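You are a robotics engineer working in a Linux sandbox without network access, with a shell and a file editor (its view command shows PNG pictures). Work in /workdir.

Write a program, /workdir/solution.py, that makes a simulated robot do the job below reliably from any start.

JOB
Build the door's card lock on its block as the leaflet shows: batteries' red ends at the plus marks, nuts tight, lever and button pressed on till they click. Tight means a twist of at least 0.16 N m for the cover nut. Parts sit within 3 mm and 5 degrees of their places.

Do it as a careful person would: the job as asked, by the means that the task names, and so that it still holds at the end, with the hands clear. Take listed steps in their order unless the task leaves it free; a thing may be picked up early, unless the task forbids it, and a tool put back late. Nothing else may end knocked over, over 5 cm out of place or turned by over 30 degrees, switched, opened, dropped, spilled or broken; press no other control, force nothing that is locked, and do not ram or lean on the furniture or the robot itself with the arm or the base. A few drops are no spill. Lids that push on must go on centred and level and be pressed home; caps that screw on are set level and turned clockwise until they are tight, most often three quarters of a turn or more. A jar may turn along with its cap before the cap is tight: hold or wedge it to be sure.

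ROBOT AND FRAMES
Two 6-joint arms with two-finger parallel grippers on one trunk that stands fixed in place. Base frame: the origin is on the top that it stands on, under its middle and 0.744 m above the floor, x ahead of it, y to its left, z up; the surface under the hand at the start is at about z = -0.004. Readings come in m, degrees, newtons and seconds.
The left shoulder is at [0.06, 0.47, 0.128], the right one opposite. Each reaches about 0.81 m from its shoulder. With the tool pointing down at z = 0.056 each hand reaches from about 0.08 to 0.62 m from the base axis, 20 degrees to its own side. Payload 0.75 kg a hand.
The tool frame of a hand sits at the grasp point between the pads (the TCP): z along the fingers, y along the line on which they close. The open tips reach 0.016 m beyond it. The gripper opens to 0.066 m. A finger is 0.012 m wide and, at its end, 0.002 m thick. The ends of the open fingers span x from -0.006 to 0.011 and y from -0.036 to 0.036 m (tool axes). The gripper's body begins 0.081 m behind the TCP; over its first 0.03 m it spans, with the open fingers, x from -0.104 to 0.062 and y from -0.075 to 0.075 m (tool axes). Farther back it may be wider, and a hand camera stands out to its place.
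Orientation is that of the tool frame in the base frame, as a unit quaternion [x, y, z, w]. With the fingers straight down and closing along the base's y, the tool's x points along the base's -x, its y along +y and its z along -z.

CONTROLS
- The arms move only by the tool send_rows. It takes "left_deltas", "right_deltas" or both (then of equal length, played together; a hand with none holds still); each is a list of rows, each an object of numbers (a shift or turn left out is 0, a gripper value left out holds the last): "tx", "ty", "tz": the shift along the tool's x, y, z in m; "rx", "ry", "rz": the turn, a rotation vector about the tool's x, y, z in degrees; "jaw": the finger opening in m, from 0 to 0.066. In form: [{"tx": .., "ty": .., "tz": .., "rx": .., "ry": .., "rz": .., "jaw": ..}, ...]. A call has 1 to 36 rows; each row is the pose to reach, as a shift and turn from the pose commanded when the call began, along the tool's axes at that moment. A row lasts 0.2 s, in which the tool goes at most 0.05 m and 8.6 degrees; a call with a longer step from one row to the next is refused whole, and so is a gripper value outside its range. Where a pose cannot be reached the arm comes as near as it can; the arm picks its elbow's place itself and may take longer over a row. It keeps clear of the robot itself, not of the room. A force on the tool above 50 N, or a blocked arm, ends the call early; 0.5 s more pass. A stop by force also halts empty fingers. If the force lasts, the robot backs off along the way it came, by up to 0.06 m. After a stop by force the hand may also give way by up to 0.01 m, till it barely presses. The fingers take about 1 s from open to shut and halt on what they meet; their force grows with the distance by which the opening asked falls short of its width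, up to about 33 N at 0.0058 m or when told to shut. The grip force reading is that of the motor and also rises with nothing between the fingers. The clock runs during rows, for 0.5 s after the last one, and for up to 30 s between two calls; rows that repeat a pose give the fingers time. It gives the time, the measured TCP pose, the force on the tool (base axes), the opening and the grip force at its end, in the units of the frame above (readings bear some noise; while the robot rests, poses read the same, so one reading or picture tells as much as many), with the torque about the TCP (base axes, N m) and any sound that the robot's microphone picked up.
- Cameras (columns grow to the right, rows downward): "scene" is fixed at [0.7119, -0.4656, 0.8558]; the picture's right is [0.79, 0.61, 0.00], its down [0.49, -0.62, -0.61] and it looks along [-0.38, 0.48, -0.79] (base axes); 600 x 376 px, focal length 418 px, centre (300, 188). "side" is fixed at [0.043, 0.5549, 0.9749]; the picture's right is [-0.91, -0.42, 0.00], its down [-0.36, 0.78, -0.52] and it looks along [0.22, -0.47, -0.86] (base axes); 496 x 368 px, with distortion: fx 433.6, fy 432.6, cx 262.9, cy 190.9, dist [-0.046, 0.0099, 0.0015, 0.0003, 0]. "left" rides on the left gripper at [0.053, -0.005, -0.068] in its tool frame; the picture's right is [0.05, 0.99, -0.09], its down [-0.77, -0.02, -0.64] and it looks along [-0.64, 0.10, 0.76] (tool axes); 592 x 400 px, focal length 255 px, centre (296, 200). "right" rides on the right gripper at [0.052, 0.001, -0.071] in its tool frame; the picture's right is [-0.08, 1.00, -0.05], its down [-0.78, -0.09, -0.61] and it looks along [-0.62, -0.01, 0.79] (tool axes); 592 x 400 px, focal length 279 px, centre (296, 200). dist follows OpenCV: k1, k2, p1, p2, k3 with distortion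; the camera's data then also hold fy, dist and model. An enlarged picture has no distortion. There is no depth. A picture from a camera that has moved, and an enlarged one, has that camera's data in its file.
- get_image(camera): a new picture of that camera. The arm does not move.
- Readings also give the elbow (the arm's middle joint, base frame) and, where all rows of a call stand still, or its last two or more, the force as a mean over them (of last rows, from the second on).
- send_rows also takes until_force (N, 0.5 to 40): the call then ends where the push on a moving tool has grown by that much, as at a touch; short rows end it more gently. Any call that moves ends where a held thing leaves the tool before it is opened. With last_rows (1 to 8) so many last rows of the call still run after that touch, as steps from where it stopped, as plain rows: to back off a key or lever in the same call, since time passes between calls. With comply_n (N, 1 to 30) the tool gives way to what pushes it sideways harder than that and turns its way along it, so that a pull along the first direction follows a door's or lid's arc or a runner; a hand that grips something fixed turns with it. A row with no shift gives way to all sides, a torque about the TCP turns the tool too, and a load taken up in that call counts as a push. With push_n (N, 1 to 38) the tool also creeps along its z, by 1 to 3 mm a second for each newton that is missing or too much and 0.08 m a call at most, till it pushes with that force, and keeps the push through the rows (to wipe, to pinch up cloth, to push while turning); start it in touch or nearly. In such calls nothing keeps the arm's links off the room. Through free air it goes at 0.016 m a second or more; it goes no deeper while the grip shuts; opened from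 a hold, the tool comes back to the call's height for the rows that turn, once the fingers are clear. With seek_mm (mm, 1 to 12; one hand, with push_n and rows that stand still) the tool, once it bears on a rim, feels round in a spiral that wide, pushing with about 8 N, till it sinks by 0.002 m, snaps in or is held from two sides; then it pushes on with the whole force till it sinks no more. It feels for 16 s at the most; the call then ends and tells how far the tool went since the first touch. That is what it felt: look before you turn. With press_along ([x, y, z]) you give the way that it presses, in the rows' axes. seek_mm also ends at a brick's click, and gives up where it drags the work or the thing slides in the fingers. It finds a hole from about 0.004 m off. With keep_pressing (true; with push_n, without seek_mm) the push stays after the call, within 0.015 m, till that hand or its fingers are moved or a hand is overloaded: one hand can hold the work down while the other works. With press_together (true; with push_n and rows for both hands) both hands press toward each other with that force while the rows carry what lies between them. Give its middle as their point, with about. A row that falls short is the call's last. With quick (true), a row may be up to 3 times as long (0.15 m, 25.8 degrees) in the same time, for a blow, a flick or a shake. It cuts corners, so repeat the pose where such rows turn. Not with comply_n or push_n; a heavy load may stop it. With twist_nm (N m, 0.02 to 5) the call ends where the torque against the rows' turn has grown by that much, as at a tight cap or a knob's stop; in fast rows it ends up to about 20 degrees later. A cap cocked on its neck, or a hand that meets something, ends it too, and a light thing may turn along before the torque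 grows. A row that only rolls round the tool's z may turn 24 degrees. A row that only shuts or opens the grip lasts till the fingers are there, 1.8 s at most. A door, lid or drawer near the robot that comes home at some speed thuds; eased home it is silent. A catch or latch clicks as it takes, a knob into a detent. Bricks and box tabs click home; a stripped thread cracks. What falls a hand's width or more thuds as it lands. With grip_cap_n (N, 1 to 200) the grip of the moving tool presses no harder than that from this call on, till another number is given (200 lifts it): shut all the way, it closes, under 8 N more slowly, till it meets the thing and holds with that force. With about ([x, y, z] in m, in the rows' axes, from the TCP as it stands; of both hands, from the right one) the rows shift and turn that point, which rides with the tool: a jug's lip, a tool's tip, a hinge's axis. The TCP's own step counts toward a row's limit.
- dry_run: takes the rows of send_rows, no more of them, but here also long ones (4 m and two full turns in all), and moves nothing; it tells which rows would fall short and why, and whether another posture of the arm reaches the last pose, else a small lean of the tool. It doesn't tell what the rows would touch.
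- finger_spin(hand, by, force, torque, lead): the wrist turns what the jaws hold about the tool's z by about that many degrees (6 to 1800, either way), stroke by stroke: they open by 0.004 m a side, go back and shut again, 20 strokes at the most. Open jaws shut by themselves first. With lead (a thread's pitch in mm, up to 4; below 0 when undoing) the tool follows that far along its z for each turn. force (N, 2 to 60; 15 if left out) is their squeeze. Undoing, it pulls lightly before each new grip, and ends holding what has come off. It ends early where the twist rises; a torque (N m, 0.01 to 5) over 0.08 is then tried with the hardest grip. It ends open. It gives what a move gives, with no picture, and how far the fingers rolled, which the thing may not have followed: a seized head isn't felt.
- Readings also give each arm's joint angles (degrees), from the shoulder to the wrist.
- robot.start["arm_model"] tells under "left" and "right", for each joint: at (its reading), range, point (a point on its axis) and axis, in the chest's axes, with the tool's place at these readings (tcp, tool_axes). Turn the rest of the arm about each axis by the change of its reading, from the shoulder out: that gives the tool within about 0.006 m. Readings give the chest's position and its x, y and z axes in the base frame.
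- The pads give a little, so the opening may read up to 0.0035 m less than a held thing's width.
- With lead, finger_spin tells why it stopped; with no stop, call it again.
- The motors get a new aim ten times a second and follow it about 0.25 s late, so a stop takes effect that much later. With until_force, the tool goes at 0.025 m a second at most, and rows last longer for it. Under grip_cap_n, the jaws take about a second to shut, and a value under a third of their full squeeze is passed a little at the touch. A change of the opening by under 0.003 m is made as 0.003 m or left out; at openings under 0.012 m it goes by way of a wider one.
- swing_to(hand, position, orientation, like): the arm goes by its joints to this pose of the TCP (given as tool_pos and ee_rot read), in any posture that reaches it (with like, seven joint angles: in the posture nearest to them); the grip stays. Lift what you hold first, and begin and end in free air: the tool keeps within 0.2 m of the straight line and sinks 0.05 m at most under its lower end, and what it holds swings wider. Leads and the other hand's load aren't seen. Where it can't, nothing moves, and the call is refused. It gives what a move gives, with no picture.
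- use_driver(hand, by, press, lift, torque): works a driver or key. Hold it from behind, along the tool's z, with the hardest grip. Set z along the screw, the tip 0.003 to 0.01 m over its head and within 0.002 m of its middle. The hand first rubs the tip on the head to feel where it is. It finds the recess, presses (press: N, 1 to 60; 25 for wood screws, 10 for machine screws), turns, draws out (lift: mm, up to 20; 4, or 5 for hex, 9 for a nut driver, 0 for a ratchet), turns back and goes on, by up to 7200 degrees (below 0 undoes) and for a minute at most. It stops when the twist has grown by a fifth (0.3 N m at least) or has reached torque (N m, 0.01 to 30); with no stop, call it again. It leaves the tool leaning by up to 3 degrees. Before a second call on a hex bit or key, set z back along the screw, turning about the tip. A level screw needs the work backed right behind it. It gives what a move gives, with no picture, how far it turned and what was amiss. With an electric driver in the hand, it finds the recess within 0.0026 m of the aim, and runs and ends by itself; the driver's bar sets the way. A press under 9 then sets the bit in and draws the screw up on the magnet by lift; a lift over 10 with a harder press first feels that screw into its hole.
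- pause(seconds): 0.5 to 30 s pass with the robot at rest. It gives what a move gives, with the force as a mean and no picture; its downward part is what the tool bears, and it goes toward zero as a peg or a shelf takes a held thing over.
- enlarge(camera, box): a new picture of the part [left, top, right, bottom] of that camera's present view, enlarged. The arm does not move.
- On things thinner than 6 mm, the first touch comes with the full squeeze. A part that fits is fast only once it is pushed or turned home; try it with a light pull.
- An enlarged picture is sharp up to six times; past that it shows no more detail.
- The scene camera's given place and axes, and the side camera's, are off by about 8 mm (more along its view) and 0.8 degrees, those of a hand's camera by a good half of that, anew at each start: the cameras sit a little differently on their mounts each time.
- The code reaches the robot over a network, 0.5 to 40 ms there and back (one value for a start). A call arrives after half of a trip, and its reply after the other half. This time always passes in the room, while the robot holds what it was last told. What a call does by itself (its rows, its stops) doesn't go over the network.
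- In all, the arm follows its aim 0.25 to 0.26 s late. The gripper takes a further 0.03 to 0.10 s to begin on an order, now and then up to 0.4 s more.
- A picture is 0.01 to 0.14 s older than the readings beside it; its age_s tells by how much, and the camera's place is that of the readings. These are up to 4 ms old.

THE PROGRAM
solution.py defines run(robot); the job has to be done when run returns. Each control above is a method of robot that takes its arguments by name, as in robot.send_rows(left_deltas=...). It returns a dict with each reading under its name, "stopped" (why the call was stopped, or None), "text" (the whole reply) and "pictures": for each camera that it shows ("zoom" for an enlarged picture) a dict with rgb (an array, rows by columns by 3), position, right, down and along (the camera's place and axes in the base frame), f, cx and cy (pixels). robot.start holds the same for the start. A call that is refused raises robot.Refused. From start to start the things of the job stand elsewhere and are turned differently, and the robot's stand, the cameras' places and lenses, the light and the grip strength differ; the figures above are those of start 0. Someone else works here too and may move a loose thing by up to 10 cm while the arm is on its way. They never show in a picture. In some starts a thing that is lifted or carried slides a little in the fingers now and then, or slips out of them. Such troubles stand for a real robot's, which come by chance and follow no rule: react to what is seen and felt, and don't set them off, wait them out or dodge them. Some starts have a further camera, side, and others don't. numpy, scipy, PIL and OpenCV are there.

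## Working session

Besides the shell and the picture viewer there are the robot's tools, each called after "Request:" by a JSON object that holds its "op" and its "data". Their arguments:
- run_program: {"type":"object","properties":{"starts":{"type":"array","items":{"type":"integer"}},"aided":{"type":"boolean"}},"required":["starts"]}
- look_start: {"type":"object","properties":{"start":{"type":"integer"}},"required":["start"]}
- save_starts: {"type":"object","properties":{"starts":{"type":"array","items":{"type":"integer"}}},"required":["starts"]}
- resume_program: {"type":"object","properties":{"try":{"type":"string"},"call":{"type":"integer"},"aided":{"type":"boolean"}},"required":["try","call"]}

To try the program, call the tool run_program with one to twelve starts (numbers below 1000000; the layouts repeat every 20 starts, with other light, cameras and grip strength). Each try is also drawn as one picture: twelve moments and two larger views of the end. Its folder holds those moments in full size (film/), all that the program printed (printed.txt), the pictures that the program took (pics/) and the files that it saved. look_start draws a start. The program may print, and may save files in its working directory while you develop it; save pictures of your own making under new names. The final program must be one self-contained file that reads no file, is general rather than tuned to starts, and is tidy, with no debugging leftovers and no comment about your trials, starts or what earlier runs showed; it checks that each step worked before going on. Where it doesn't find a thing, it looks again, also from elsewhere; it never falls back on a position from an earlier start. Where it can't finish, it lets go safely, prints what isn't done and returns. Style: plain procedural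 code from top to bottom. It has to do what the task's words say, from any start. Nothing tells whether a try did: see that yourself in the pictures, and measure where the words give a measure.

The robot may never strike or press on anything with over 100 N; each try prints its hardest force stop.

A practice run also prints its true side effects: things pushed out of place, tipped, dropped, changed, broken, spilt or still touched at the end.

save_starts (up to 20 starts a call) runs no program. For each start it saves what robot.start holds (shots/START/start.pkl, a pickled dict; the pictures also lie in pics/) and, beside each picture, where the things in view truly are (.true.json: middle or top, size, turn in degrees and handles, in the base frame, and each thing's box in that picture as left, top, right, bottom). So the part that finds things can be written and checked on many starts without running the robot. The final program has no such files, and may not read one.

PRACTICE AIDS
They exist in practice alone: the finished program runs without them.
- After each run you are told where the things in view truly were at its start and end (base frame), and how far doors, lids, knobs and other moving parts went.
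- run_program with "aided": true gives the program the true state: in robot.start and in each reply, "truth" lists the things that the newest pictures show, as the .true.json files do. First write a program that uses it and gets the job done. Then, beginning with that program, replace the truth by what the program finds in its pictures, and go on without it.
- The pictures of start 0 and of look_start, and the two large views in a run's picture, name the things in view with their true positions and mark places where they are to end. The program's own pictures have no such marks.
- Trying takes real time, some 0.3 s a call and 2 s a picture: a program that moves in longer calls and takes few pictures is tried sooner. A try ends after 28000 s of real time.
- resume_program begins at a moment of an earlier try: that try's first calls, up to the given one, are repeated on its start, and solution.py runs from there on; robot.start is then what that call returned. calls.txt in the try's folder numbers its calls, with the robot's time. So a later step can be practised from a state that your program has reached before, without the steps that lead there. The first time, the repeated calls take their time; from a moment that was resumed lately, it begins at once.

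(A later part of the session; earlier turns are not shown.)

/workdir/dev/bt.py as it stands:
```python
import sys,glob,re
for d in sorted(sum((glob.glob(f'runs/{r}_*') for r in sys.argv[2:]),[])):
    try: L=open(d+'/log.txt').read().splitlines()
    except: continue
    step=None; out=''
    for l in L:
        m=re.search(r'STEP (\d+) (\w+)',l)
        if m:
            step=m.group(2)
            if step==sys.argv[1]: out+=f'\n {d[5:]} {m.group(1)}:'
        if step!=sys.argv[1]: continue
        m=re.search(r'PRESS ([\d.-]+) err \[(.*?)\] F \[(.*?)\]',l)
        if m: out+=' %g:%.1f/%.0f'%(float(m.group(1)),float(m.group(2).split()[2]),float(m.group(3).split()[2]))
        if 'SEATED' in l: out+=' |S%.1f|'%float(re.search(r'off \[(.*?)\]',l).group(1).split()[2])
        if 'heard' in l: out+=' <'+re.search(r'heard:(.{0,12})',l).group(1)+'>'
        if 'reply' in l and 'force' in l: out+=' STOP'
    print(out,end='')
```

Request:
{"op": "run_program", "data": {"starts": [122,131,132,134,136,137,138,139,140,141,142,143]}}

```text
start 122: the program ran to its end; ended at 1425 s after 959 calls; force stops 0; side effects: none; picture: runs/052_start122/film.png
truly, at the start (base frame, m): square spindle middle [0.431, 0.19, 0.038], turned -87.0 degrees; spring cassette middle [0.281, 0.296, 0.01], turned -85.0 degrees; clutch wheel middle [0.314, 0.163, 0.01], turned 20.0 degrees; bolt bush middle [0.364, 0.32, 0.01], turned -162.0 degrees; lock motor middle [0.291, 0.226, 0.014], turned -49.0 degrees; reader circuit middle [0.475, 0.291, 0.012], turned -127.0 degrees; battery holder middle [0.458, -0.395, 0.011], turned -132.0 degrees; lock battery middle [0.224, -0.371, 0.011], turned -169.0 degrees; lock battery middle [0.37, -0.332, 0.011], turned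 3.0 degrees; lock battery middle [0.259, -0.241, 0.011], turned 20.0 degrees; lock cover middle [0.255, -0.065, 0.025], turned 94.0 degrees; cover nut middle [0.288, -0.302, 0.012], turned 133.0 degrees; cover nut middle [0.342, -0.408, 0.012], turned -128.0 degrees; bolt button middle [0.373, -0.39, 0.015], turned 91.0 degrees; lock lever middle [0.19, 0.175, 0.016], turned 31.0 degrees; lock block middle [0.4, -0.054, 0.046], turned -86.0 degrees
truly, at the end (base frame, m): square spindle middle [0.396, 0.002, 0.064], turned 95.0 degrees; spring cassette middle [0.396, 0.001, 0.056], turned -85.0 degrees; clutch wheel middle [0.395, 0.002, 0.068], turned 95.0 degrees; bolt bush middle [0.392, 0.048, 0.056], turned -68.0 degrees; lock motor middle [0.399, -0.041, 0.06], turned 94.0 degrees; reader circuit middle [0.401, -0.077, 0.058], turned -86.0 degrees; battery holder middle [0.406, -0.141, 0.057], turned -85.0 degrees; lock battery middle [0.424, -0.14, 0.06], turned -85.0 degrees; lock battery middle [0.406, -0.14, 0.06], turned 94.0 degrees; lock battery middle [0.388, -0.142, 0.06], turned -86.0 degrees; lock cover middle [0.399, -0.053, 0.069], turned -86.0 degrees; cover nut middle [0.389, 0.082, 0.087], turned 156.0 degrees; cover nut middle [0.41, -0.189, 0.087], turned 3.0 degrees; bolt button middle [0.392, 0.048, 0.091], turned -100.0 degrees; lock lever middle [0.356, -0.003, 0.097], turned -84.0 degrees; lock block middle [0.4, -0.053, 0.046], turned -86.0 degrees
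The lock is built.

start 131: the program ran to its end; ended at 1486 s after 846 calls; force stops 0; side effects: none; picture: runs/052_start131/film.png
truly, at the start (base frame, m): square spindle middle [0.488, 0.298, 0.039], turned 14.0 degrees; spring cassette middle [0.539, 0.332, 0.011], turned 100.0 degrees; clutch wheel middle [0.421, 0.44, 0.011], turned 124.0 degrees; bolt bush middle [0.541, 0.406, 0.012], turned 62.0 degrees; lock motor middle [0.301, 0.315, 0.016], turned 85.0 degrees; reader circuit middle [0.48, 0.431, 0.014], turned -128.0 degrees; battery holder middle [0.401, -0.358, 0.007], turned 15.0 degrees; lock battery middle [0.504, -0.225, 0.012], turned 55.0 degrees; lock battery middle [0.403, -0.182, 0.012], turned -94.0 degrees; lock battery middle [0.34, -0.139, 0.012], turned 13.0 degrees; lock cover middle [0.261, 0.106, 0.026], turned -96.0 degrees; cover nut middle [0.256, -0.143, 0.014], turned 22.0 degrees; cover nut middle [0.314, -0.294, 0.014], turned -2.0 degrees; bolt button middle [0.36, -0.235, 0.017], turned -46.0 degrees; lock lever middle [0.224, 0.312, 0.009], turned 126.0 degrees; lock block middle [0.421, 0.063, 0.048], turned -94.0 degrees
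truly, at the end (base frame, m): square spindle middle [0.424, 0.118, 0.065], turned -94.0 degrees; spring cassette middle [0.424, 0.118, 0.057], turned 176.0 degrees; clutch wheel middle [0.424, 0.118, 0.069], turned 84.0 degrees; bolt bush middle [0.428, 0.164, 0.058], turned 168.0 degrees; lock motor middle [0.421, 0.074, 0.062], turned 86.0 degrees; reader circuit middle [0.419, 0.038, 0.06], turned -94.0 degrees; battery holder middle [0.413, -0.024, 0.059], turned -94.0 degrees; lock battery middle [0.431, -0.025, 0.061], turned -95.0 degrees; lock battery middle [0.413, -0.024, 0.061], turned 86.0 degrees; lock battery middle [0.396, -0.023, 0.061], turned -95.0 degrees; lock cover middle [0.42, 0.062, 0.07], turned -94.0 degrees; cover nut middle [0.43, 0.198, 0.089], turned 24.0 degrees; cover nut middle [0.41, -0.073, 0.089], turned 162.0 degrees; bolt button middle [0.427, 0.164, 0.092], turned -145.0 degrees; lock lever middle [0.385, 0.121, 0.098], turned -95.0 degrees; door lock work board middle [0.361, 0.067, 0.011], turned -94.0 degrees
The lock is built.

start 132: the program ran to its end; ended at 1340 s after 919 calls; force stops 0; side effects: none; picture: runs/052_start132/film.png
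truly, at the start (base frame, m): square spindle middle [0.374, 0.203, 0.039], turned -44.0 degrees; spring cassette middle [0.405, 0.326, 0.011], turned -124.0 degrees; clutch wheel middle [0.334, 0.25, 0.011], turned -116.0 degrees; bolt bush middle [0.221, -0.388, 0.011], turned -90.0 degrees; lock motor middle [0.286, 0.219, 0.015], turned -114.0 degrees; reader circuit middle [0.251, 0.346, 0.009], turned 118.0 degrees; battery holder middle [0.47, -0.353, 0.012], turned -50.0 degrees; lock battery middle [0.473, -0.244, 0.012], turned 98.0 degrees; lock battery middle [0.161, -0.211, 0.012], turned -59.0 degrees; lock battery middle [0.148, -0.093, 0.012], turned -51.0 degrees; lock cover middle [0.228, -0.067, 0.026], turned 87.0 degrees; cover nut middle [0.251, -0.28, 0.013], turned 85.0 degrees; cover nut middle [0.189, 0.308, 0.013], turned -93.0 degrees; bolt button middle [0.33, -0.472, 0.005], turned -120.0 degrees; lock lever middle [0.161, 0.175, 0.017], turned -156.0 degrees; lock block middle [0.363, -0.053, 0.047], turned -86.0 degrees
truly, at the end (base frame, m): square spindle middle [0.359, 0.002, 0.065], turned -178.0 degrees; spring cassette middle [0.359, 0.002, 0.057], turned 89.0 degrees; clutch wheel middle [0.359, 0.002, 0.069], turned -178.0 degrees; bolt bush middle [0.356, 0.05, 0.057], turned -133.0 degrees; lock motor middle [0.362, -0.041, 0.061], turned -87.0 degrees; reader circuit middle [0.365, -0.077, 0.059], turned -85.0 degrees; battery holder middle [0.368, -0.139, 0.058], turned -86.0 degrees; lock battery middle [0.386, -0.137, 0.061], turned -86.0 degrees; lock battery middle [0.369, -0.139, 0.061], turned 94.0 degrees; lock battery middle [0.351, -0.14, 0.061], turned -86.0 degrees; lock cover middle [0.363, -0.052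, 0.07], turned -86.0 degrees; cover nut middle [0.372, -0.188, 0.088], turned 96.0 degrees; cover nut middle [0.353, 0.083, 0.088], turned -177.0 degrees; bolt button middle [0.356, 0.049, 0.092], turned -100.0 degrees; lock lever middle [0.319, 0.0, 0.098], turned -86.0 degrees; lock block middle [0.363, -0.052, 0.047], turned -86.0 degrees
The lock is built.

start 134: the program ran to its end; ended at 1483 s after 993 calls; force stops 0; side effects: none; picture: runs/052_start134/film.png
truly, at the start (base frame, m): square spindle middle [0.425, 0.211, 0.043], turned 152.0 degrees; spring cassette middle [0.23, 0.324, 0.015], turned 159.0 degrees; clutch wheel middle [0.426, 0.275, 0.015], turned 61.0 degrees; bolt bush middle [0.468, 0.299, 0.016], turned -50.0 degrees; lock motor middle [0.328, 0.148, 0.02], turned 110.0 degrees; reader circuit middle [0.398, 0.325, 0.018], turned -97.0 degrees; battery holder middle [0.454, -0.479, 0.006], turned -13.0 degrees; lock battery middle [0.524, -0.315, 0.015], turned 174.0 degrees; lock battery middle [0.222, -0.305, 0.016], turned 92.0 degrees; lock battery middle [0.183, -0.166, 0.016], turned -66.0 degrees; lock cover middle [0.245, -0.045, 0.03], turned -89.0 degrees; cover nut middle [0.271, -0.342, 0.018], turned 93.0 degrees; cover nut middle [0.354, -0.423, 0.018], turned -81.0 degrees; bolt button middle [0.378, -0.469, 0.01], turned -155.0 degrees; lock lever middle [0.186, 0.158, 0.019], turned -77.0 degrees; lock block middle [0.397, -0.053, 0.052], turned -86.0 degrees
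truly, at the end (base frame, m): square spindle middle [0.395, 0.001, 0.069], turned -176.0 degrees; spring cassette middle [0.395, 0.001, 0.061], turned -86.0 degrees; clutch wheel middle [0.394, 0.001, 0.073], turned -86.0 degrees; bolt bush middle [0.392, 0.048, 0.062], turned -17.0 degrees; lock motor middle [0.397, -0.042, 0.066], turned 94.0 degrees; reader circuit middle [0.399, -0.078, 0.064], turned -87.0 degrees; battery holder middle [0.402, -0.141, 0.063], turned -86.0 degrees; lock battery middle [0.42, -0.14, 0.065], turned -86.0 degrees; lock battery middle [0.402, -0.142, 0.065], turned 93.0 degrees; lock battery middle [0.385, -0.143, 0.065], turned -86.0 degrees; lock cover middle [0.397, -0.054, 0.074], turned -87.0 degrees; cover nut middle [0.389, 0.082, 0.093], turned -118.0 degrees; cover nut middle [0.406, -0.189, 0.093], turned -106.0 degrees; bolt button middle [0.391, 0.048, 0.096], turned -178.0 degrees; lock lever middle [0.355, -0.001, 0.103], turned -86.0 degrees; lock block middle [0.397, -0.054, 0.052], turned -87.0 degrees
Once more: the lever can't be put in as it is held.
The lock is built.

start 136: the program ran to its end; ended at 1399 s after 970 calls; force stops 0; side effects: none; picture: runs/052_start136/film.png
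truly, at the start (base frame, m): square spindle middle [0.449, 0.232, 0.042], turned 71.0 degrees; spring cassette middle [0.503, 0.346, 0.014], turned 79.0 degrees; clutch wheel middle [0.364, 0.203, 0.014], turned -143.0 degrees; bolt bush middle [0.23, -0.354, 0.015], turned 113.0 degrees; lock motor middle [0.321, 0.267, 0.019], turned 152.0 degrees; reader circuit middle [0.167, 0.094, 0.015], turned 17.0 degrees; battery holder middle [0.37, -0.424, 0.011], turned -160.0 degrees; lock battery middle [0.543, -0.252, 0.004], turned -36.0 degrees; lock battery middle [0.48, -0.237, 0.015], turned -97.0 degrees; lock battery middle [0.233, -0.27, 0.015], turned -159.0 degrees; lock cover middle [0.251, 0.014, 0.029], turned 90.0 degrees; cover nut middle [0.287, -0.17, 0.017], turned -44.0 degrees; cover nut middle [0.295, 0.341, 0.017], turned -87.0 degrees; bolt button middle [0.324, -0.355, 0.02], turned -178.0 degrees; lock lever middle [0.246, 0.296, 0.026], turned -172.0 degrees; lock block middle [0.396, -0.007, 0.05], turned -91.0 degrees
truly, at the end (base frame, m): square spindle middle [0.396, 0.048, 0.068], turned 89.0 degrees; spring cassette middle [0.395, 0.047, 0.06], turned -1.0 degrees; clutch wheel middle [0.396, 0.047, 0.072], turned -90.0 degrees; bolt bush middle [0.396, 0.095, 0.061], turned 83.0 degrees; lock motor middle [0.396, 0.005, 0.065], turned -91.0 degrees; reader circuit middle [0.396, -0.03, 0.063], turned -91.0 degrees; battery holder middle [0.394, -0.094, 0.062], turned -91.0 degrees; lock battery middle [0.376, -0.094, 0.064], turned -91.0 degrees; lock battery middle [0.394, -0.093, 0.064], turned 90.0 degrees; lock battery middle [0.412, -0.094, 0.064], turned -90.0 degrees; lock cover middle [0.396, -0.006, 0.073], turned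 -91.0 degrees; cover nut middle [0.394, -0.143, 0.091], turned 129.0 degrees; cover nut middle [0.397, 0.129, 0.091], turned -72.0 degrees; bolt button middle [0.396, 0.095, 0.095], turned -89.0 degrees; lock lever middle [0.356, 0.048, 0.101], turned -90.0 degrees
The lock is built.

start 137: the program ran to its end; ended at 1443 s after 916 calls; force stops 0; side effects: none; picture: runs/052_start137/film.png
truly, at the start (base frame, m): square spindle middle [0.465, 0.216, 0.039], turned 158.0 degrees; spring cassette middle [0.352, 0.344, 0.011], turned -9.0 degrees; clutch wheel middle [0.407, 0.249, 0.011], turned 113.0 degrees; bolt bush middle [0.543, 0.342, 0.001], turned -105.0 degrees; lock motor middle [0.186, -0.06, 0.016], turned -177.0 degrees; reader circuit middle [0.444, 0.344, 0.014], turned 80.0 degrees; battery holder middle [0.419, -0.373, 0.013], turned 24.0 degrees; lock battery middle [0.465, -0.135, 0.012], turned 81.0 degrees; lock battery middle [0.503, -0.294, 0.001], turned -91.0 degrees; lock battery middle [0.396, -0.277, 0.012], turned 88.0 degrees; lock cover middle [0.256, -0.02, 0.026], turned 94.0 degrees; cover nut middle [0.216, -0.232, 0.014], turned -108.0 degrees; cover nut middle [0.223, -0.386, 0.014], turned 4.0 degrees; bolt button middle [0.336, -0.384, 0.017], turned -131.0 degrees; lock lever middle [0.206, 0.235, 0.015], turned -70.0 degrees; lock block middle [0.396, -0.019, 0.048], turned -94.0 degrees
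truly, at the end (base frame, m): square spindle middle [0.401, 0.035, 0.065], turned -5.0 degrees; spring cassette middle [0.401, 0.035, 0.057], turned 176.0 degrees; clutch wheel middle [0.401, 0.035, 0.069], turned -97.0 degrees; bolt bush middle [0.404, 0.082, 0.058], turned 113.0 degrees; lock motor middle [0.397, -0.008, 0.062], turned -94.0 degrees; reader circuit middle [0.395, -0.044, 0.06], turned -94.0 degrees; battery holder middle [0.39, -0.106, 0.059], turned -94.0 degrees; lock battery middle [0.373, -0.104, 0.061], turned -94.0 degrees; lock battery middle [0.408, -0.107, 0.061], turned -94.0 degrees; lock battery middle [0.391, -0.105, 0.061], turned 86.0 degrees; lock cover middle [0.396, -0.021, 0.07], turned -94.0 degrees; cover nut middle [0.407, 0.116, 0.089], turned 175.0 degrees; cover nut middle [0.386, -0.155, 0.089], turned 29.0 degrees; bolt button middle [0.405, 0.082, 0.092], turned -46.0 degrees; lock lever middle [0.362, 0.038, 0.099], turned -94.0 degrees
The lock is built.

start 138: the program ran to its end; ended at 867 s after 477 calls; force stops 0; side effects: none; picture: runs/052_start138/film.png
truly, at the start (base frame, m): square spindle middle [0.433, 0.197, 0.039], turned 78.0 degrees; spring cassette middle [0.358, 0.326, 0.011], turned 27.0 degrees; clutch wheel middle [0.315, 0.178, 0.011], turned -52.0 degrees; bolt bush middle [0.35, -0.311, 0.011], turned -110.0 degrees; lock motor middle [0.288, 0.215, 0.015], turned -65.0 degrees; reader circuit middle [0.453, 0.34, 0.013], turned -154.0 degrees; battery holder middle [0.385, -0.395, 0.012], turned 3.0 degrees; lock battery middle [0.546, -0.3, 0.009], turned 12.0 degrees; lock battery middle [0.24, -0.355, 0.011], turned 176.0 degrees; lock battery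 middle [0.505, -0.168, 0.011], turned 77.0 degrees; lock cover middle [0.3, -0.074, 0.026], turned -85.0 degrees; cover nut middle [0.258, 0.329, 0.013], turned -20.0 degrees; cover nut middle [0.289, -0.39, 0.013], turned 162.0 degrees; bolt button middle [0.417, -0.459, 0.005], turned 127.0 degrees; lock lever middle [0.177, 0.146, 0.017], turned 174.0 degrees; lock block middle [0.408, -0.047, 0.047], turned -84.0 degrees
truly, at the end (base frame, m): square spindle middle [0.402, 0.008, 0.065], turned -84.0 degrees; spring cassette middle [0.402, 0.008, 0.057], turned 6.0 degrees; clutch wheel middle [0.402, 0.007, 0.069], turned -176.0 degrees; bolt bush middle [0.397, 0.054, 0.057], turned -151.0 degrees; lock motor middle [0.407, -0.035, 0.061], turned 96.0 degrees; reader circuit middle [0.41, -0.071, 0.059], turned -84.0 degrees; battery holder middle [0.417, -0.134, 0.058], turned -84.0 degrees; lock battery middle [0.416, -0.134, 0.06], turned 96.0 degrees; lock battery middle [0.435, -0.132, 0.06], turned -84.0 degrees; lock battery middle [0.505, -0.168, 0.011], turned 77.0 degrees; lock cover middle [0.3, -0.074, 0.026], turned -85.0 degrees; cover nut middle [0.258, 0.329, 0.013], turned -20.0 degrees; cover nut middle [0.289, -0.39, 0.013], turned 162.0 degrees; bolt button middle [0.417, -0.459, 0.005], turned 127.0 degrees; lock lever middle [0.177, 0.146, 0.017], turned 174.0 degrees; door lock work board middle [0.348, -0.053, 0.01], turned -84.0 degrees
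Once more: no hand can take the battery as it lies.
Once more: no hand can take the battery as it lies.
Once more: no hand can take the battery as it lies.
Once more: no hand can take the battery as it lies.
Once more: no hand can take the battery as it lies.
Stopped because no hand can take the battery as it lies.  Not fitted: battery, cover, nut, nut, lever, button.

start 139: the program ran to its end; ended at 1463 s after 856 calls; force stops 0; side effects: none; picture: runs/052_start139/film.png
truly, at the start (base frame, m): square spindle middle [0.464, 0.285, 0.043], turned 102.0 degrees; spring cassette middle [0.524, 0.409, 0.015], turned 73.0 degrees; clutch wheel middle [0.381, 0.313, 0.015], turned -52.0 degrees; bolt bush middle [0.331, 0.459, 0.01], turned 123.0 degrees; lock motor middle [0.415, 0.353, 0.02], turned -48.0 degrees; reader circuit middle [0.393, 0.466, 0.012], turned 165.0 degrees; battery holder middle [0.334, -0.358, 0.012], turned 75.0 degrees; lock battery middle [0.172, -0.19, 0.016], turned 98.0 degrees; lock battery middle [0.332, -0.23, 0.016], turned 160.0 degrees; lock battery middle [0.212, -0.119, 0.016], turned 71.0 degrees; lock cover middle [0.212, 0.089, 0.03], turned 69.0 degrees; cover nut middle [0.25, -0.196, 0.018], turned -48.0 degrees; cover nut middle [0.248, -0.249, 0.018], turned 46.0 degrees; bolt button middle [0.294, -0.297, 0.021], turned -61.0 degrees; lock lever middle [0.297, 0.293, 0.021], turned 59.0 degrees; lock block middle [0.39, 0.052, 0.051], turned -96.0 degrees
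truly, at the end (base frame, m): square spindle middle [0.396, 0.107, 0.069], turned -4.0 degrees; spring cassette middle [0.396, 0.107, 0.061], turned 85.0 degrees; clutch wheel middle [0.396, 0.106, 0.073], turned 86.0 degrees; bolt bush middle [0.401, 0.153, 0.062], turned 88.0 degrees; lock motor middle [0.392, 0.063, 0.066], turned 84.0 degrees; reader circuit middle [0.389, 0.027, 0.064], turned -96.0 degrees; battery holder middle [0.382, -0.034, 0.063], turned -96.0 degrees; lock battery middle [0.382, -0.034, 0.065], turned 85.0 degrees; lock battery middle [0.4, -0.036, 0.065], turned -96.0 degrees; lock cover middle [0.391, 0.052, 0.074], turned -96.0 degrees; cover nut middle [0.404, 0.187, 0.092], turned -34.0 degrees; cover nut middle [0.377, -0.084, 0.092], turned 166.0 degrees; bolt button middle [0.401, 0.153, 0.096], turned -126.0 degrees; lock lever middle [0.357, 0.11, 0.102], turned -95.0 degrees; door lock work board middle [0.331, 0.058, 0.015], turned -96.0 degrees; lock block middle [0.391, 0.052, 0.051], turned -96.0 degrees
The lock is built.

start 140: the program ran to its end; ended at 1656 s after 1137 calls; force stops 2, the hardest at 54 N; side effects: none; picture: runs/052_start140/film.png
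truly, at the start (base frame, m): square spindle middle [0.427, 0.303, 0.041], turned -14.0 degrees; spring cassette middle [0.4, 0.454, 0.008], turned -47.0 degrees; clutch wheel middle [0.473, 0.341, 0.013], turned -128.0 degrees; bolt bush middle [0.455, 0.377, 0.013], turned 87.0 degrees; lock motor middle [0.33, 0.246, 0.017], turned -178.0 degrees; reader circuit middle [0.218, 0.402, 0.015], turned -77.0 degrees; battery holder middle [0.241, -0.255, 0.014], turned -178.0 degrees; lock battery middle [0.501, -0.234, 0.013], turned 60.0 degrees; lock battery middle [0.326, -0.142, 0.013], turned 176.0 degrees; lock battery middle [0.205, -0.038, 0.013], turned -137.0 degrees; lock cover middle [0.277, 0.041, 0.028], turned 98.0 degrees; cover nut middle [0.321, -0.198, 0.015], turned -21.0 degrees; cover nut middle [0.331, -0.375, 0.006], turned 45.0 degrees; bolt button middle [0.386, -0.377, 0.007], turned 86.0 degrees; lock lever middle [0.171, 0.269, 0.016], turned -58.0 degrees; lock block middle [0.412, 0.048, 0.049], turned -87.0 degrees
truly, at the end (base frame, m): square spindle middle [0.406, 0.103, 0.067], turned -177.0 degrees; spring cassette middle [0.406, 0.103, 0.059], turned -87.0 degrees; clutch wheel middle [0.406, 0.103, 0.071], turned 91.0 degrees; bolt bush middle [0.404, 0.15, 0.059], turned 62.0 degrees; lock motor middle [0.408, 0.06, 0.063], turned -87.0 degrees; reader circuit middle [0.41, 0.024, 0.061], turned -87.0 degrees; battery holder middle [0.414, -0.039, 0.06], turned -87.0 degrees; lock battery middle [0.432, -0.037, 0.063], turned -87.0 degrees; lock battery middle [0.414, -0.039, 0.063], turned 94.0 degrees; lock battery middle [0.396, -0.039, 0.062], turned -88.0 degrees; lock cover middle [0.41, 0.049, 0.072], turned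 -87.0 degrees; cover nut middle [0.417, -0.088, 0.09], turned 142.0 degrees; cover nut middle [0.402, 0.184, 0.09], turned 136.0 degrees; bolt button middle [0.404, 0.15, 0.093], turned -1.0 degrees; lock lever middle [0.367, 0.101, 0.1], turned -87.0 degrees; lock block middle [0.409, 0.048, 0.049], turned -87.0 degrees
Once more: the wheel is not where it was.
Once more: the hand met something.
Once more: the hand met something.
The lock is built.

start 141: the program ran to its end; ended at 1373 s after 783 calls; force stops 0; side effects: none; picture: runs/052_start141/film.png
truly, at the start (base frame, m): square spindle middle [0.451, 0.321, 0.042], turned 107.0 degrees; spring cassette middle [0.513, 0.464, 0.012], turned 121.0 degrees; clutch wheel middle [0.294, 0.283, 0.014], turned -170.0 degrees; bolt bush middle [0.441, 0.482, 0.003], turned -70.0 degrees; lock motor middle [0.182, 0.155, 0.018], turned -21.0 degrees; reader circuit middle [0.312, 0.425, 0.016], turned 65.0 degrees; battery holder middle [0.465, -0.264, 0.015], turned 29.0 degrees; lock battery middle [0.424, -0.212, 0.015], turned -168.0 degrees; lock battery middle [0.378, -0.17, 0.015], turned 96.0 degrees; lock battery middle [0.19, -0.142, 0.015], turned 34.0 degrees; lock cover middle [0.26, 0.078, 0.029], turned 92.0 degrees; cover nut middle [0.284, -0.213, 0.016], turned 179.0 degrees; cover nut middle [0.314, -0.337, 0.005], turned -169.0 degrees; bolt button middle [0.379, -0.275, 0.019], turned -173.0 degrees; lock lever middle [0.226, 0.348, 0.026], turned 179.0 degrees; lock block middle [0.398, 0.081, 0.05], turned -91.0 degrees
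truly, at the end (base frame, m): square spindle middle [0.399, 0.136, 0.068], turned -1.0 degrees; spring cassette middle [0.399, 0.136, 0.06], turned 90.0 degrees; clutch wheel middle [0.399, 0.136, 0.072], turned 177.0 degrees; bolt bush middle [0.4, 0.183, 0.06], turned -53.0 degrees; lock motor middle [0.398, 0.094, 0.064], turned 90.0 degrees; reader circuit middle [0.398, 0.057, 0.062], turned -91.0 degrees; battery holder middle [0.398, -0.006, 0.061], turned -91.0 degrees; lock battery middle [0.415, -0.006, 0.064], turned -90.0 degrees; lock battery middle [0.398, -0.006, 0.064], turned 89.0 degrees; lock battery middle [0.38, -0.006, 0.064], turned -90.0 degrees; lock cover middle [0.399, 0.081, 0.073], turned -91.0 degrees; cover nut middle [0.4, 0.217, 0.091], turned 106.0 degrees; cover nut middle [0.397, -0.055, 0.091], turned 112.0 degrees; bolt button middle [0.4, 0.183, 0.095], turned 78.0 degrees; lock lever middle [0.36, 0.136, 0.101], turned -90.0 degrees; door lock work board middle [0.338, 0.082, 0.013], turned -91.0 degrees
The lock is built.

start 142: the program ran to its end; ended at 1488 s after 1014 calls; force stops 0; side effects: none; picture: runs/052_start142/film.png
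truly, at the start (base frame, m): square spindle middle [0.431, 0.19, 0.038], turned -87.0 degrees; spring cassette middle [0.281, 0.296, 0.01], turned -85.0 degrees; clutch wheel middle [0.314, 0.163, 0.01], turned 20.0 degrees; bolt bush middle [0.364, 0.32, 0.01], turned -162.0 degrees; lock motor middle [0.291, 0.226, 0.014], turned -49.0 degrees; reader circuit middle [0.475, 0.291, 0.012], turned -127.0 degrees; battery holder middle [0.458, -0.395, 0.011], turned -132.0 degrees; lock battery middle [0.224, -0.371, 0.011], turned -169.0 degrees; lock battery middle [0.37, -0.332, 0.011], turned 3.0 degrees; lock battery middle [0.259, -0.241, 0.011], turned 20.0 degrees; lock cover middle [0.255, -0.065, 0.025], turned 94.0 degrees; cover nut middle [0.288, -0.302, 0.012], turned 133.0 degrees; cover nut middle [0.342, -0.408, 0.012], turned -128.0 degrees; bolt button middle [0.373, -0.39, 0.015], turned 91.0 degrees; lock lever middle [0.19, 0.174, 0.016], turned 31.0 degrees; lock block middle [0.4, -0.054, 0.046], turned -86.0 degrees
truly, at the end (base frame, m): square spindle middle [0.395, 0.001, 0.064], turned 94.0 degrees; spring cassette middle [0.395, 0.001, 0.056], turned -86.0 degrees; clutch wheel middle [0.395, 0.001, 0.068], turned 94.0 degrees; bolt bush middle [0.392, 0.048, 0.056], turned -172.0 degrees; lock motor middle [0.398, -0.042, 0.06], turned 94.0 degrees; battery holder middle [0.406, -0.141, 0.057], turned -86.0 degrees; lock battery middle [0.423, -0.14, 0.06], turned -86.0 degrees; lock battery middle [0.405, -0.141, 0.06], turned 94.0 degrees; lock battery middle [0.388, -0.142, 0.06], turned -86.0 degrees; lock cover middle [0.398, -0.055, 0.069], turned -86.0 degrees; cover nut middle [0.39, 0.082, 0.087], turned 76.0 degrees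; cover nut middle [0.409, -0.189, 0.087], turned -129.0 degrees; bolt button middle [0.392, 0.048, 0.091], turned -160.0 degrees; lock lever middle [0.356, -0.001, 0.097], turned -87.0 degrees; lock block middle [0.399, -0.054, 0.046], turned -86.0 degrees; door lock work board middle [0.34, -0.058, 0.009], turned -86.0 degrees
Once more: the cover is not where it was.
The lock is built.

start 143: the program ran to its end; ended at 1490 s after 857 calls; force stops 0; side effects: none; picture: runs/052_start143/film.png
truly, at the start (base frame, m): square spindle middle [0.491, 0.265, 0.042], turned -143.0 degrees; spring cassette middle [0.468, 0.403, 0.014], turned -66.0 degrees; clutch wheel middle [0.439, 0.253, 0.014], turned -142.0 degrees; bolt bush middle [0.391, 0.447, 0.004], turned 37.0 degrees; lock motor middle [0.226, 0.204, 0.019], turned -9.0 degrees; reader circuit middle [0.376, 0.368, 0.017], turned 168.0 degrees; battery holder middle [0.253, -0.353, 0.012], turned -5.0 degrees; lock battery middle [0.451, -0.208, 0.015], turned 24.0 degrees; lock battery middle [0.166, -0.178, 0.015], turned 93.0 degrees; lock battery middle [0.244, -0.137, 0.015], turned 105.0 degrees; lock cover middle [0.269, 0.05, 0.029], turned 83.0 degrees; cover nut middle [0.244, -0.203, 0.017], turned 76.0 degrees; cover nut middle [0.284, -0.276, 0.017], turned 143.0 degrees; bolt button middle [0.376, -0.252, 0.02], turned 48.0 degrees; lock lever middle [0.241, 0.323, 0.017], turned -110.0 degrees; lock block middle [0.413, 0.032, 0.05], turned -97.0 degrees
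truly, at the end (base frame, m): square spindle middle [0.42, 0.087, 0.068], turned -97.0 degrees; spring cassette middle [0.42, 0.087, 0.06], turned 83.0 degrees; clutch wheel middle [0.42, 0.087, 0.072], turned -7.0 degrees; bolt bush middle [0.425, 0.133, 0.061], turned 41.0 degrees; lock motor middle [0.414, 0.044, 0.065], turned 83.0 degrees; reader circuit middle [0.41, 0.009, 0.063], turned -97.0 degrees; battery holder middle [0.402, -0.055, 0.062], turned -97.0 degrees; lock battery middle [0.42, -0.056, 0.064], turned -97.0 degrees; lock battery middle [0.403, -0.054, 0.064], turned 83.0 degrees; lock battery middle [0.384, -0.052, 0.064], turned -97.0 degrees; lock cover middle [0.413, 0.031, 0.073], turned -97.0 degrees; cover nut middle [0.43, 0.167, 0.091], turned -3.0 degrees; cover nut middle [0.396, -0.103, 0.091], turned 166.0 degrees; bolt button middle [0.425, 0.134, 0.095], turned 145.0 degrees; lock lever middle [0.38, 0.092, 0.101], turned -97.0 degrees; door lock work board middle [0.353, 0.04, 0.014], turned -97.0 degrees
The lock is built.
```

```bash
cd /workdir; grep -H TROUBLE runs/052_*/log.txt | cut -c1-220; grep -n "plan battery\|measure battery" runs/052_start138/log.txt | cut -c1-200 | head -30; grep -n "passed its limit" runs/052_start140/log.txt | cut -c1-150; python3 dev/bt.py battery 052 | head -40
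```

```text
runs/052_start134/log.txt:[841 1281s] TROUBLE the lever can't be put in as it is held ['do_step', 'bring', 'insert']
runs/052_start138/log.txt:[424 661s] TROUBLE no hand can take the battery as it lies ['do_step', 'bring', 'take_hold']
runs/052_start138/log.txt:[434 699s] TROUBLE no hand can take the battery as it lies ['do_step', 'bring', 'take_hold']
runs/052_start138/log.txt:[444 738s] TROUBLE no hand can take the battery as it lies ['do_step', 'bring', 'take_hold']
runs/052_start138/log.txt:[454 776s] TROUBLE no hand can take the battery as it lies ['do_step', 'bring', 'take_hold']
runs/052_start138/log.txt:[464 814s] TROUBLE no hand can take the battery as it lies ['do_step', 'bring', 'take_hold']
runs/052_start138/log.txt:[474 857s] TROUBLE no hand can take the battery as it lies ['do_step', 'bring', 'take_hold']
runs/052_start140/log.txt:[149 283s] TROUBLE the wheel is not where it was ['do_step', 'bring', 'take_hold']
runs/052_start140/log.txt:[760 1172s] TROUBLE the hand met something ['do_step', 'bring', 'take_hold', 'settle']
runs/052_start140/log.txt:[770 1184s] TROUBLE the hand met something ['do_step', 'bring', 'take_hold', 'settle']
runs/052_start142/log.txt:[518 722s] TROUBLE the cover is not where it was ['do_step', 'bring', 'take_hold']
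225:[295 467s] plan battery right w 14.0 tilt 0 direct q [ 35. -12. 146.  -4.  44.  37.] cpu 0.1
227:[297 472s]  measure battery True share 0.76 moved [ 0.87  0.48  0.57  0.01  0.12 -0.67] tilt 0.0 rest 0.6
229:[299 474s]  measure battery True share 0.73 moved [ 0.06 -0.14  0.2   0.    0.01  0.02] tilt 0.0 rest 0.8
278:[342 542s] plan battery right w 14.0 tilt 16 direct q [20. 44. 63. -2. 78.  6.] cpu 0.1
281:[345 552s]  measure battery True share 0.69 moved [ 0.23  0.54  0.67  0.3  -1.59 -0.32] tilt 20.6 rest -1.2
283:[347 554s]  measure battery True share 0.65 moved [-1.46 -0.31  1.31 -0.22  1.18  0.13] tilt 21.8 rest -0.3
332:[416 623s] plan battery NONE [ 0.5  -0.17  0.  ] tilt 0 cpu 5.6
334:[418 633s]  measure battery True share 0.70 moved [-2.53 -0.04  0.   -0.25  0.06  0.04] tilt 0.0 rest 0.1
335:[418 633s] plan battery NONE [ 0.5  -0.17  0.  ] tilt 0 cpu 5.5
337:[420 642s]  measure battery True share 0.78 moved [ 0.21  0.26 -0.07 -0.    0.    0.11] tilt 0.0 rest -0.0
338:[420 642s] plan battery NONE [ 0.5  -0.17  0.  ] tilt 0 cpu 5.9
340:[422 651s]  measure battery True share 0.69 moved [-0.13 -0.25  0.03  0.   -0.   -0.01] tilt 0.0 rest 0.0
341:[422 651s] plan battery NONE [ 0.5  -0.17  0.  ] tilt 0 cpu 5.6
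343:[424 661s]  measure battery True share 0.79 moved [ 0.04  0.47  0.1   0.   -0.    0.05] tilt 0.0 rest 0.1
348:[426 664s] plan battery NONE [ 0.5  -0.17  0.  ] tilt 0 cpu 5.4
350:[428 675s]  measure battery True share 0.73 moved [ 0.18 -0.54 -0.58 -0.01  0.   -0.08] tilt 0.0 rest -0.5
351:[428 675s] plan battery NONE [ 0.5  -0.17  0.  ] tilt 0 cpu 5.6
353:[430 683s]  measure battery True share 0.76 moved [-0.05  0.12  0.3  -0.    0.   -0.01] tilt 0.0 rest -0.2
354:[430 683s] plan battery NONE [ 0.5  -0.17  0.  ] tilt 0 cpu 5.6
356:[432 691s]  measure battery True share 0.70 moved [-0.24 -0.15  0.04  0.   -0.   -0.04] tilt 0.0 rest -0.1
357:[432 691s] plan battery NONE [ 0.5  -0.17  0.  ] tilt 0 cpu 5.8
359:[434 699s]  measure battery True share 0.75 moved [-0.62  0.93  0.5   0.01 -0.    0.17] tilt 0.0 rest 0.4
364:[436 702s] plan battery NONE [ 0.5  -0.17  0.  ] tilt 0 cpu 5.5
366:[438 712s]  measure battery True share 0.78 moved [ 0.88 -0.76 -0.34 -0.01  0.   -0.14] tilt 0.0 rest 0.1
367:[438 712s] plan battery NONE [ 0.5  -0.17  0.  ] tilt 0 cpu 5.6
369:[440 721s]  measure battery True share 0.71 moved [-0.04 -0.11 -0.16  0.   -0.   -0.01] tilt 0.0 rest -0.1
370:[440 721s] plan battery NONE [ 0.5  -0.17  0.  ] tilt 0 cpu 5.6
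372:[442 729s]  measure battery True share 0.78 moved [-0.23  0.35  0.13 -0.    0.   -0.  ] tilt 0.0 rest 0.0
373:[442 729s] plan battery NONE [ 0.5  -0.17  0.  ] tilt 0 cpu 5.7
375:[444 738s]  measure battery True share 0.70 moved [ 0.15 -0.34 -0.09  0.   -0.   -0.05] tilt 0.0 rest -0.1
574:[760 1172s]    reply send_rows {} stopped in row 6 (right hand): the force on the tool passed its limit at 54 N (the readings are from after the s
585:[770 1184s]    reply send_rows {} stopped in row 7 (right hand): the force on the tool passed its limit at 50 N (the readings are from after the s

 052_start122 7: 2:-0.8/8 |S7.1| 8:-0.4/16 16:-0.6/24 16:-0.6/28 |S0.0|
 052_start122 8: 2:-0.2/4 |S7.8| 8:2.3/20 16:-0.9/24 16:-0.9/29 16:-1.1/25 |S0.1|
 052_start122 9: 2:-1.3/8 |S6.5| 8:2.0/20 16:-1.5/23 16:-1.4/24 16:-1.4/29 |S-0.1|
 052_start131 7: 2:-0.3/7 |S8.2| 8:4.2/18 16:0.5/25 16:-0.6/29 16:-0.5/23 |S-0.0|
 052_start131 8: 2:-1.1/6 |S7.4| 8:6.9/18 16:2.4/25 23:-0.3/31 16:-0.7/26 16:-1.2/28 |S-0.1|
 052_start131 9: 2:1.8/4 |S8.7| 8:5.8/19 16:1.8/21 23:1.3/30 29:-0.4/36 16:-0.7/26 16:-0.3/24 |S0.1|
 052_start132 7: |S8.3| 8:-0.6/16 16:-0.8/23 16:-0.9/27 |S0.0|
 052_start132 8: |S8.6| 8:-0.5/14 16:-0.6/27 16:-0.3/24 |S-0.0|
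 052_start132 9: 2:-0.9/8 |S6.6| 8:-0.8/16 16:-1.0/27 16:-0.8/26 |S-0.1|
 052_start134 7: 2:-0.9/2 |S6.5| 8:-1.2/16 16:-1.4/26 16:-1.5/26 |S-0.0|
 052_start134 8: |S8.4| 8:-1.0/16 16:-1.3/30 16:-1.1/25 |S-0.0|
 052_start134 9: 2:0.7/2 |S8.2| 8:-0.5/15 16:-0.7/24 16:-0.6/27 |S-0.1|
 052_start136 7: 2:-2.3/8 |S6.6| 8:0.6/16 16:-1.3/28 16:-1.6/23 |S-0.1|
 052_start136 8: |S8.2| 8:1.3/16 16:-1.1/24 16:-0.7/30 16:-0.8/25 |S0.1|
 052_start136 9: 2:0.0/4 |S8.0| 8:2.0/18 16:-0.8/23 16:-0.7/23 16:-0.7/27 |S-0.0|
 052_start137 7: 2:0.3/7 |S8.3| 8:3.7/20 16:-1.2/28 16:-0.8/22 16:-1.1/27 |S-0.1|
 052_start137 8: |S7.4| 8:3.8/18 16:2.4/27 23:-0.5/31 16:-0.5/25 16:-0.6/22 |S0.0|
 052_start137 9: 2:0.2/12 |S7.8| 8:5.2/22 16:3.3/26 23:-1.1/33 16:-0.9/22 16:-1.2/23 |S-0.1|
 052_start138 7: 2:-2.2/4 |S5.1| 8:-1.1/14 16:-1.2/24 16:-1.3/24 |S-0.1|
 052_start138 8: 2:-1.1/4 |S5.2| 8:-0.8/14 16:-1.0/24 16:-1.4/28 |S-0.1|
 052_start138 9:
 052_start138 9:
 052_start138 9:
 052_start138 9:
 052_start138 9:
 052_start138 9:
 052_start139 7: |S7.1| 8:0.2/18 16:0.6/22 16:0.6/26 |S-0.1|
 052_start139 8: 2:-0.1/6 |S7.4| 8:-1.0/14 16:-1.1/28 16:-1.2/23 |S-0.0|
 052_start139 9: |S8.0| 8:-0.8/12 16:-0.5/28 16:-0.8/22 |S0.0|
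 052_start140 7: 2:0.8/2 |S3.0| 8:-1.5/16 16:-1.9/25 16:-1.6/22 |S-0.0|
 052_start140 8: 2:-0.2/5 |S6.7| 8:-1.1/16 16:-1.4/24 16:-1.0/27 |S0.0|
 052_start140 9: |S8.4| 8:-1.1/14 16:-1.0/26 16:-0.9/23 |S-0.1|
 052_start141 7: |S8.6| 8:0.9/14 16:-0.1/23 16:-1.7/22 16:-1.8/28 |S0.0|
 052_start141 8: 2:0.1/7 |S6.9| 8:0.2/15 16:-1.0/23 16:-1.4/30 |S-0.0|
 052_start141 9: |S8.9| 8:-0.5/15 16:-0.5/23 16:-0.8/30 |S-0.2|
 052_start142 7: 2:-1.1/12 |S6.5| 8:1.8/18 16:-1.1/24 16:-0.8/24 16:-0.8/29 |S-0.1|
 052_start142 8: 2:-1.0/9 |S5.2| 8:-0.9/13 16:-1.4/23 16:-1.5/21 |S-0.0|
 052_start142 9: |S7.7| 8:-1.1/12 16:-0.7/21 16:-1.3/23 |S-0.1|
 052_start143 7: |S7.5| 8:-0.5/16 16:-0.5/28 16:-0.4/31 |S0.2|
```

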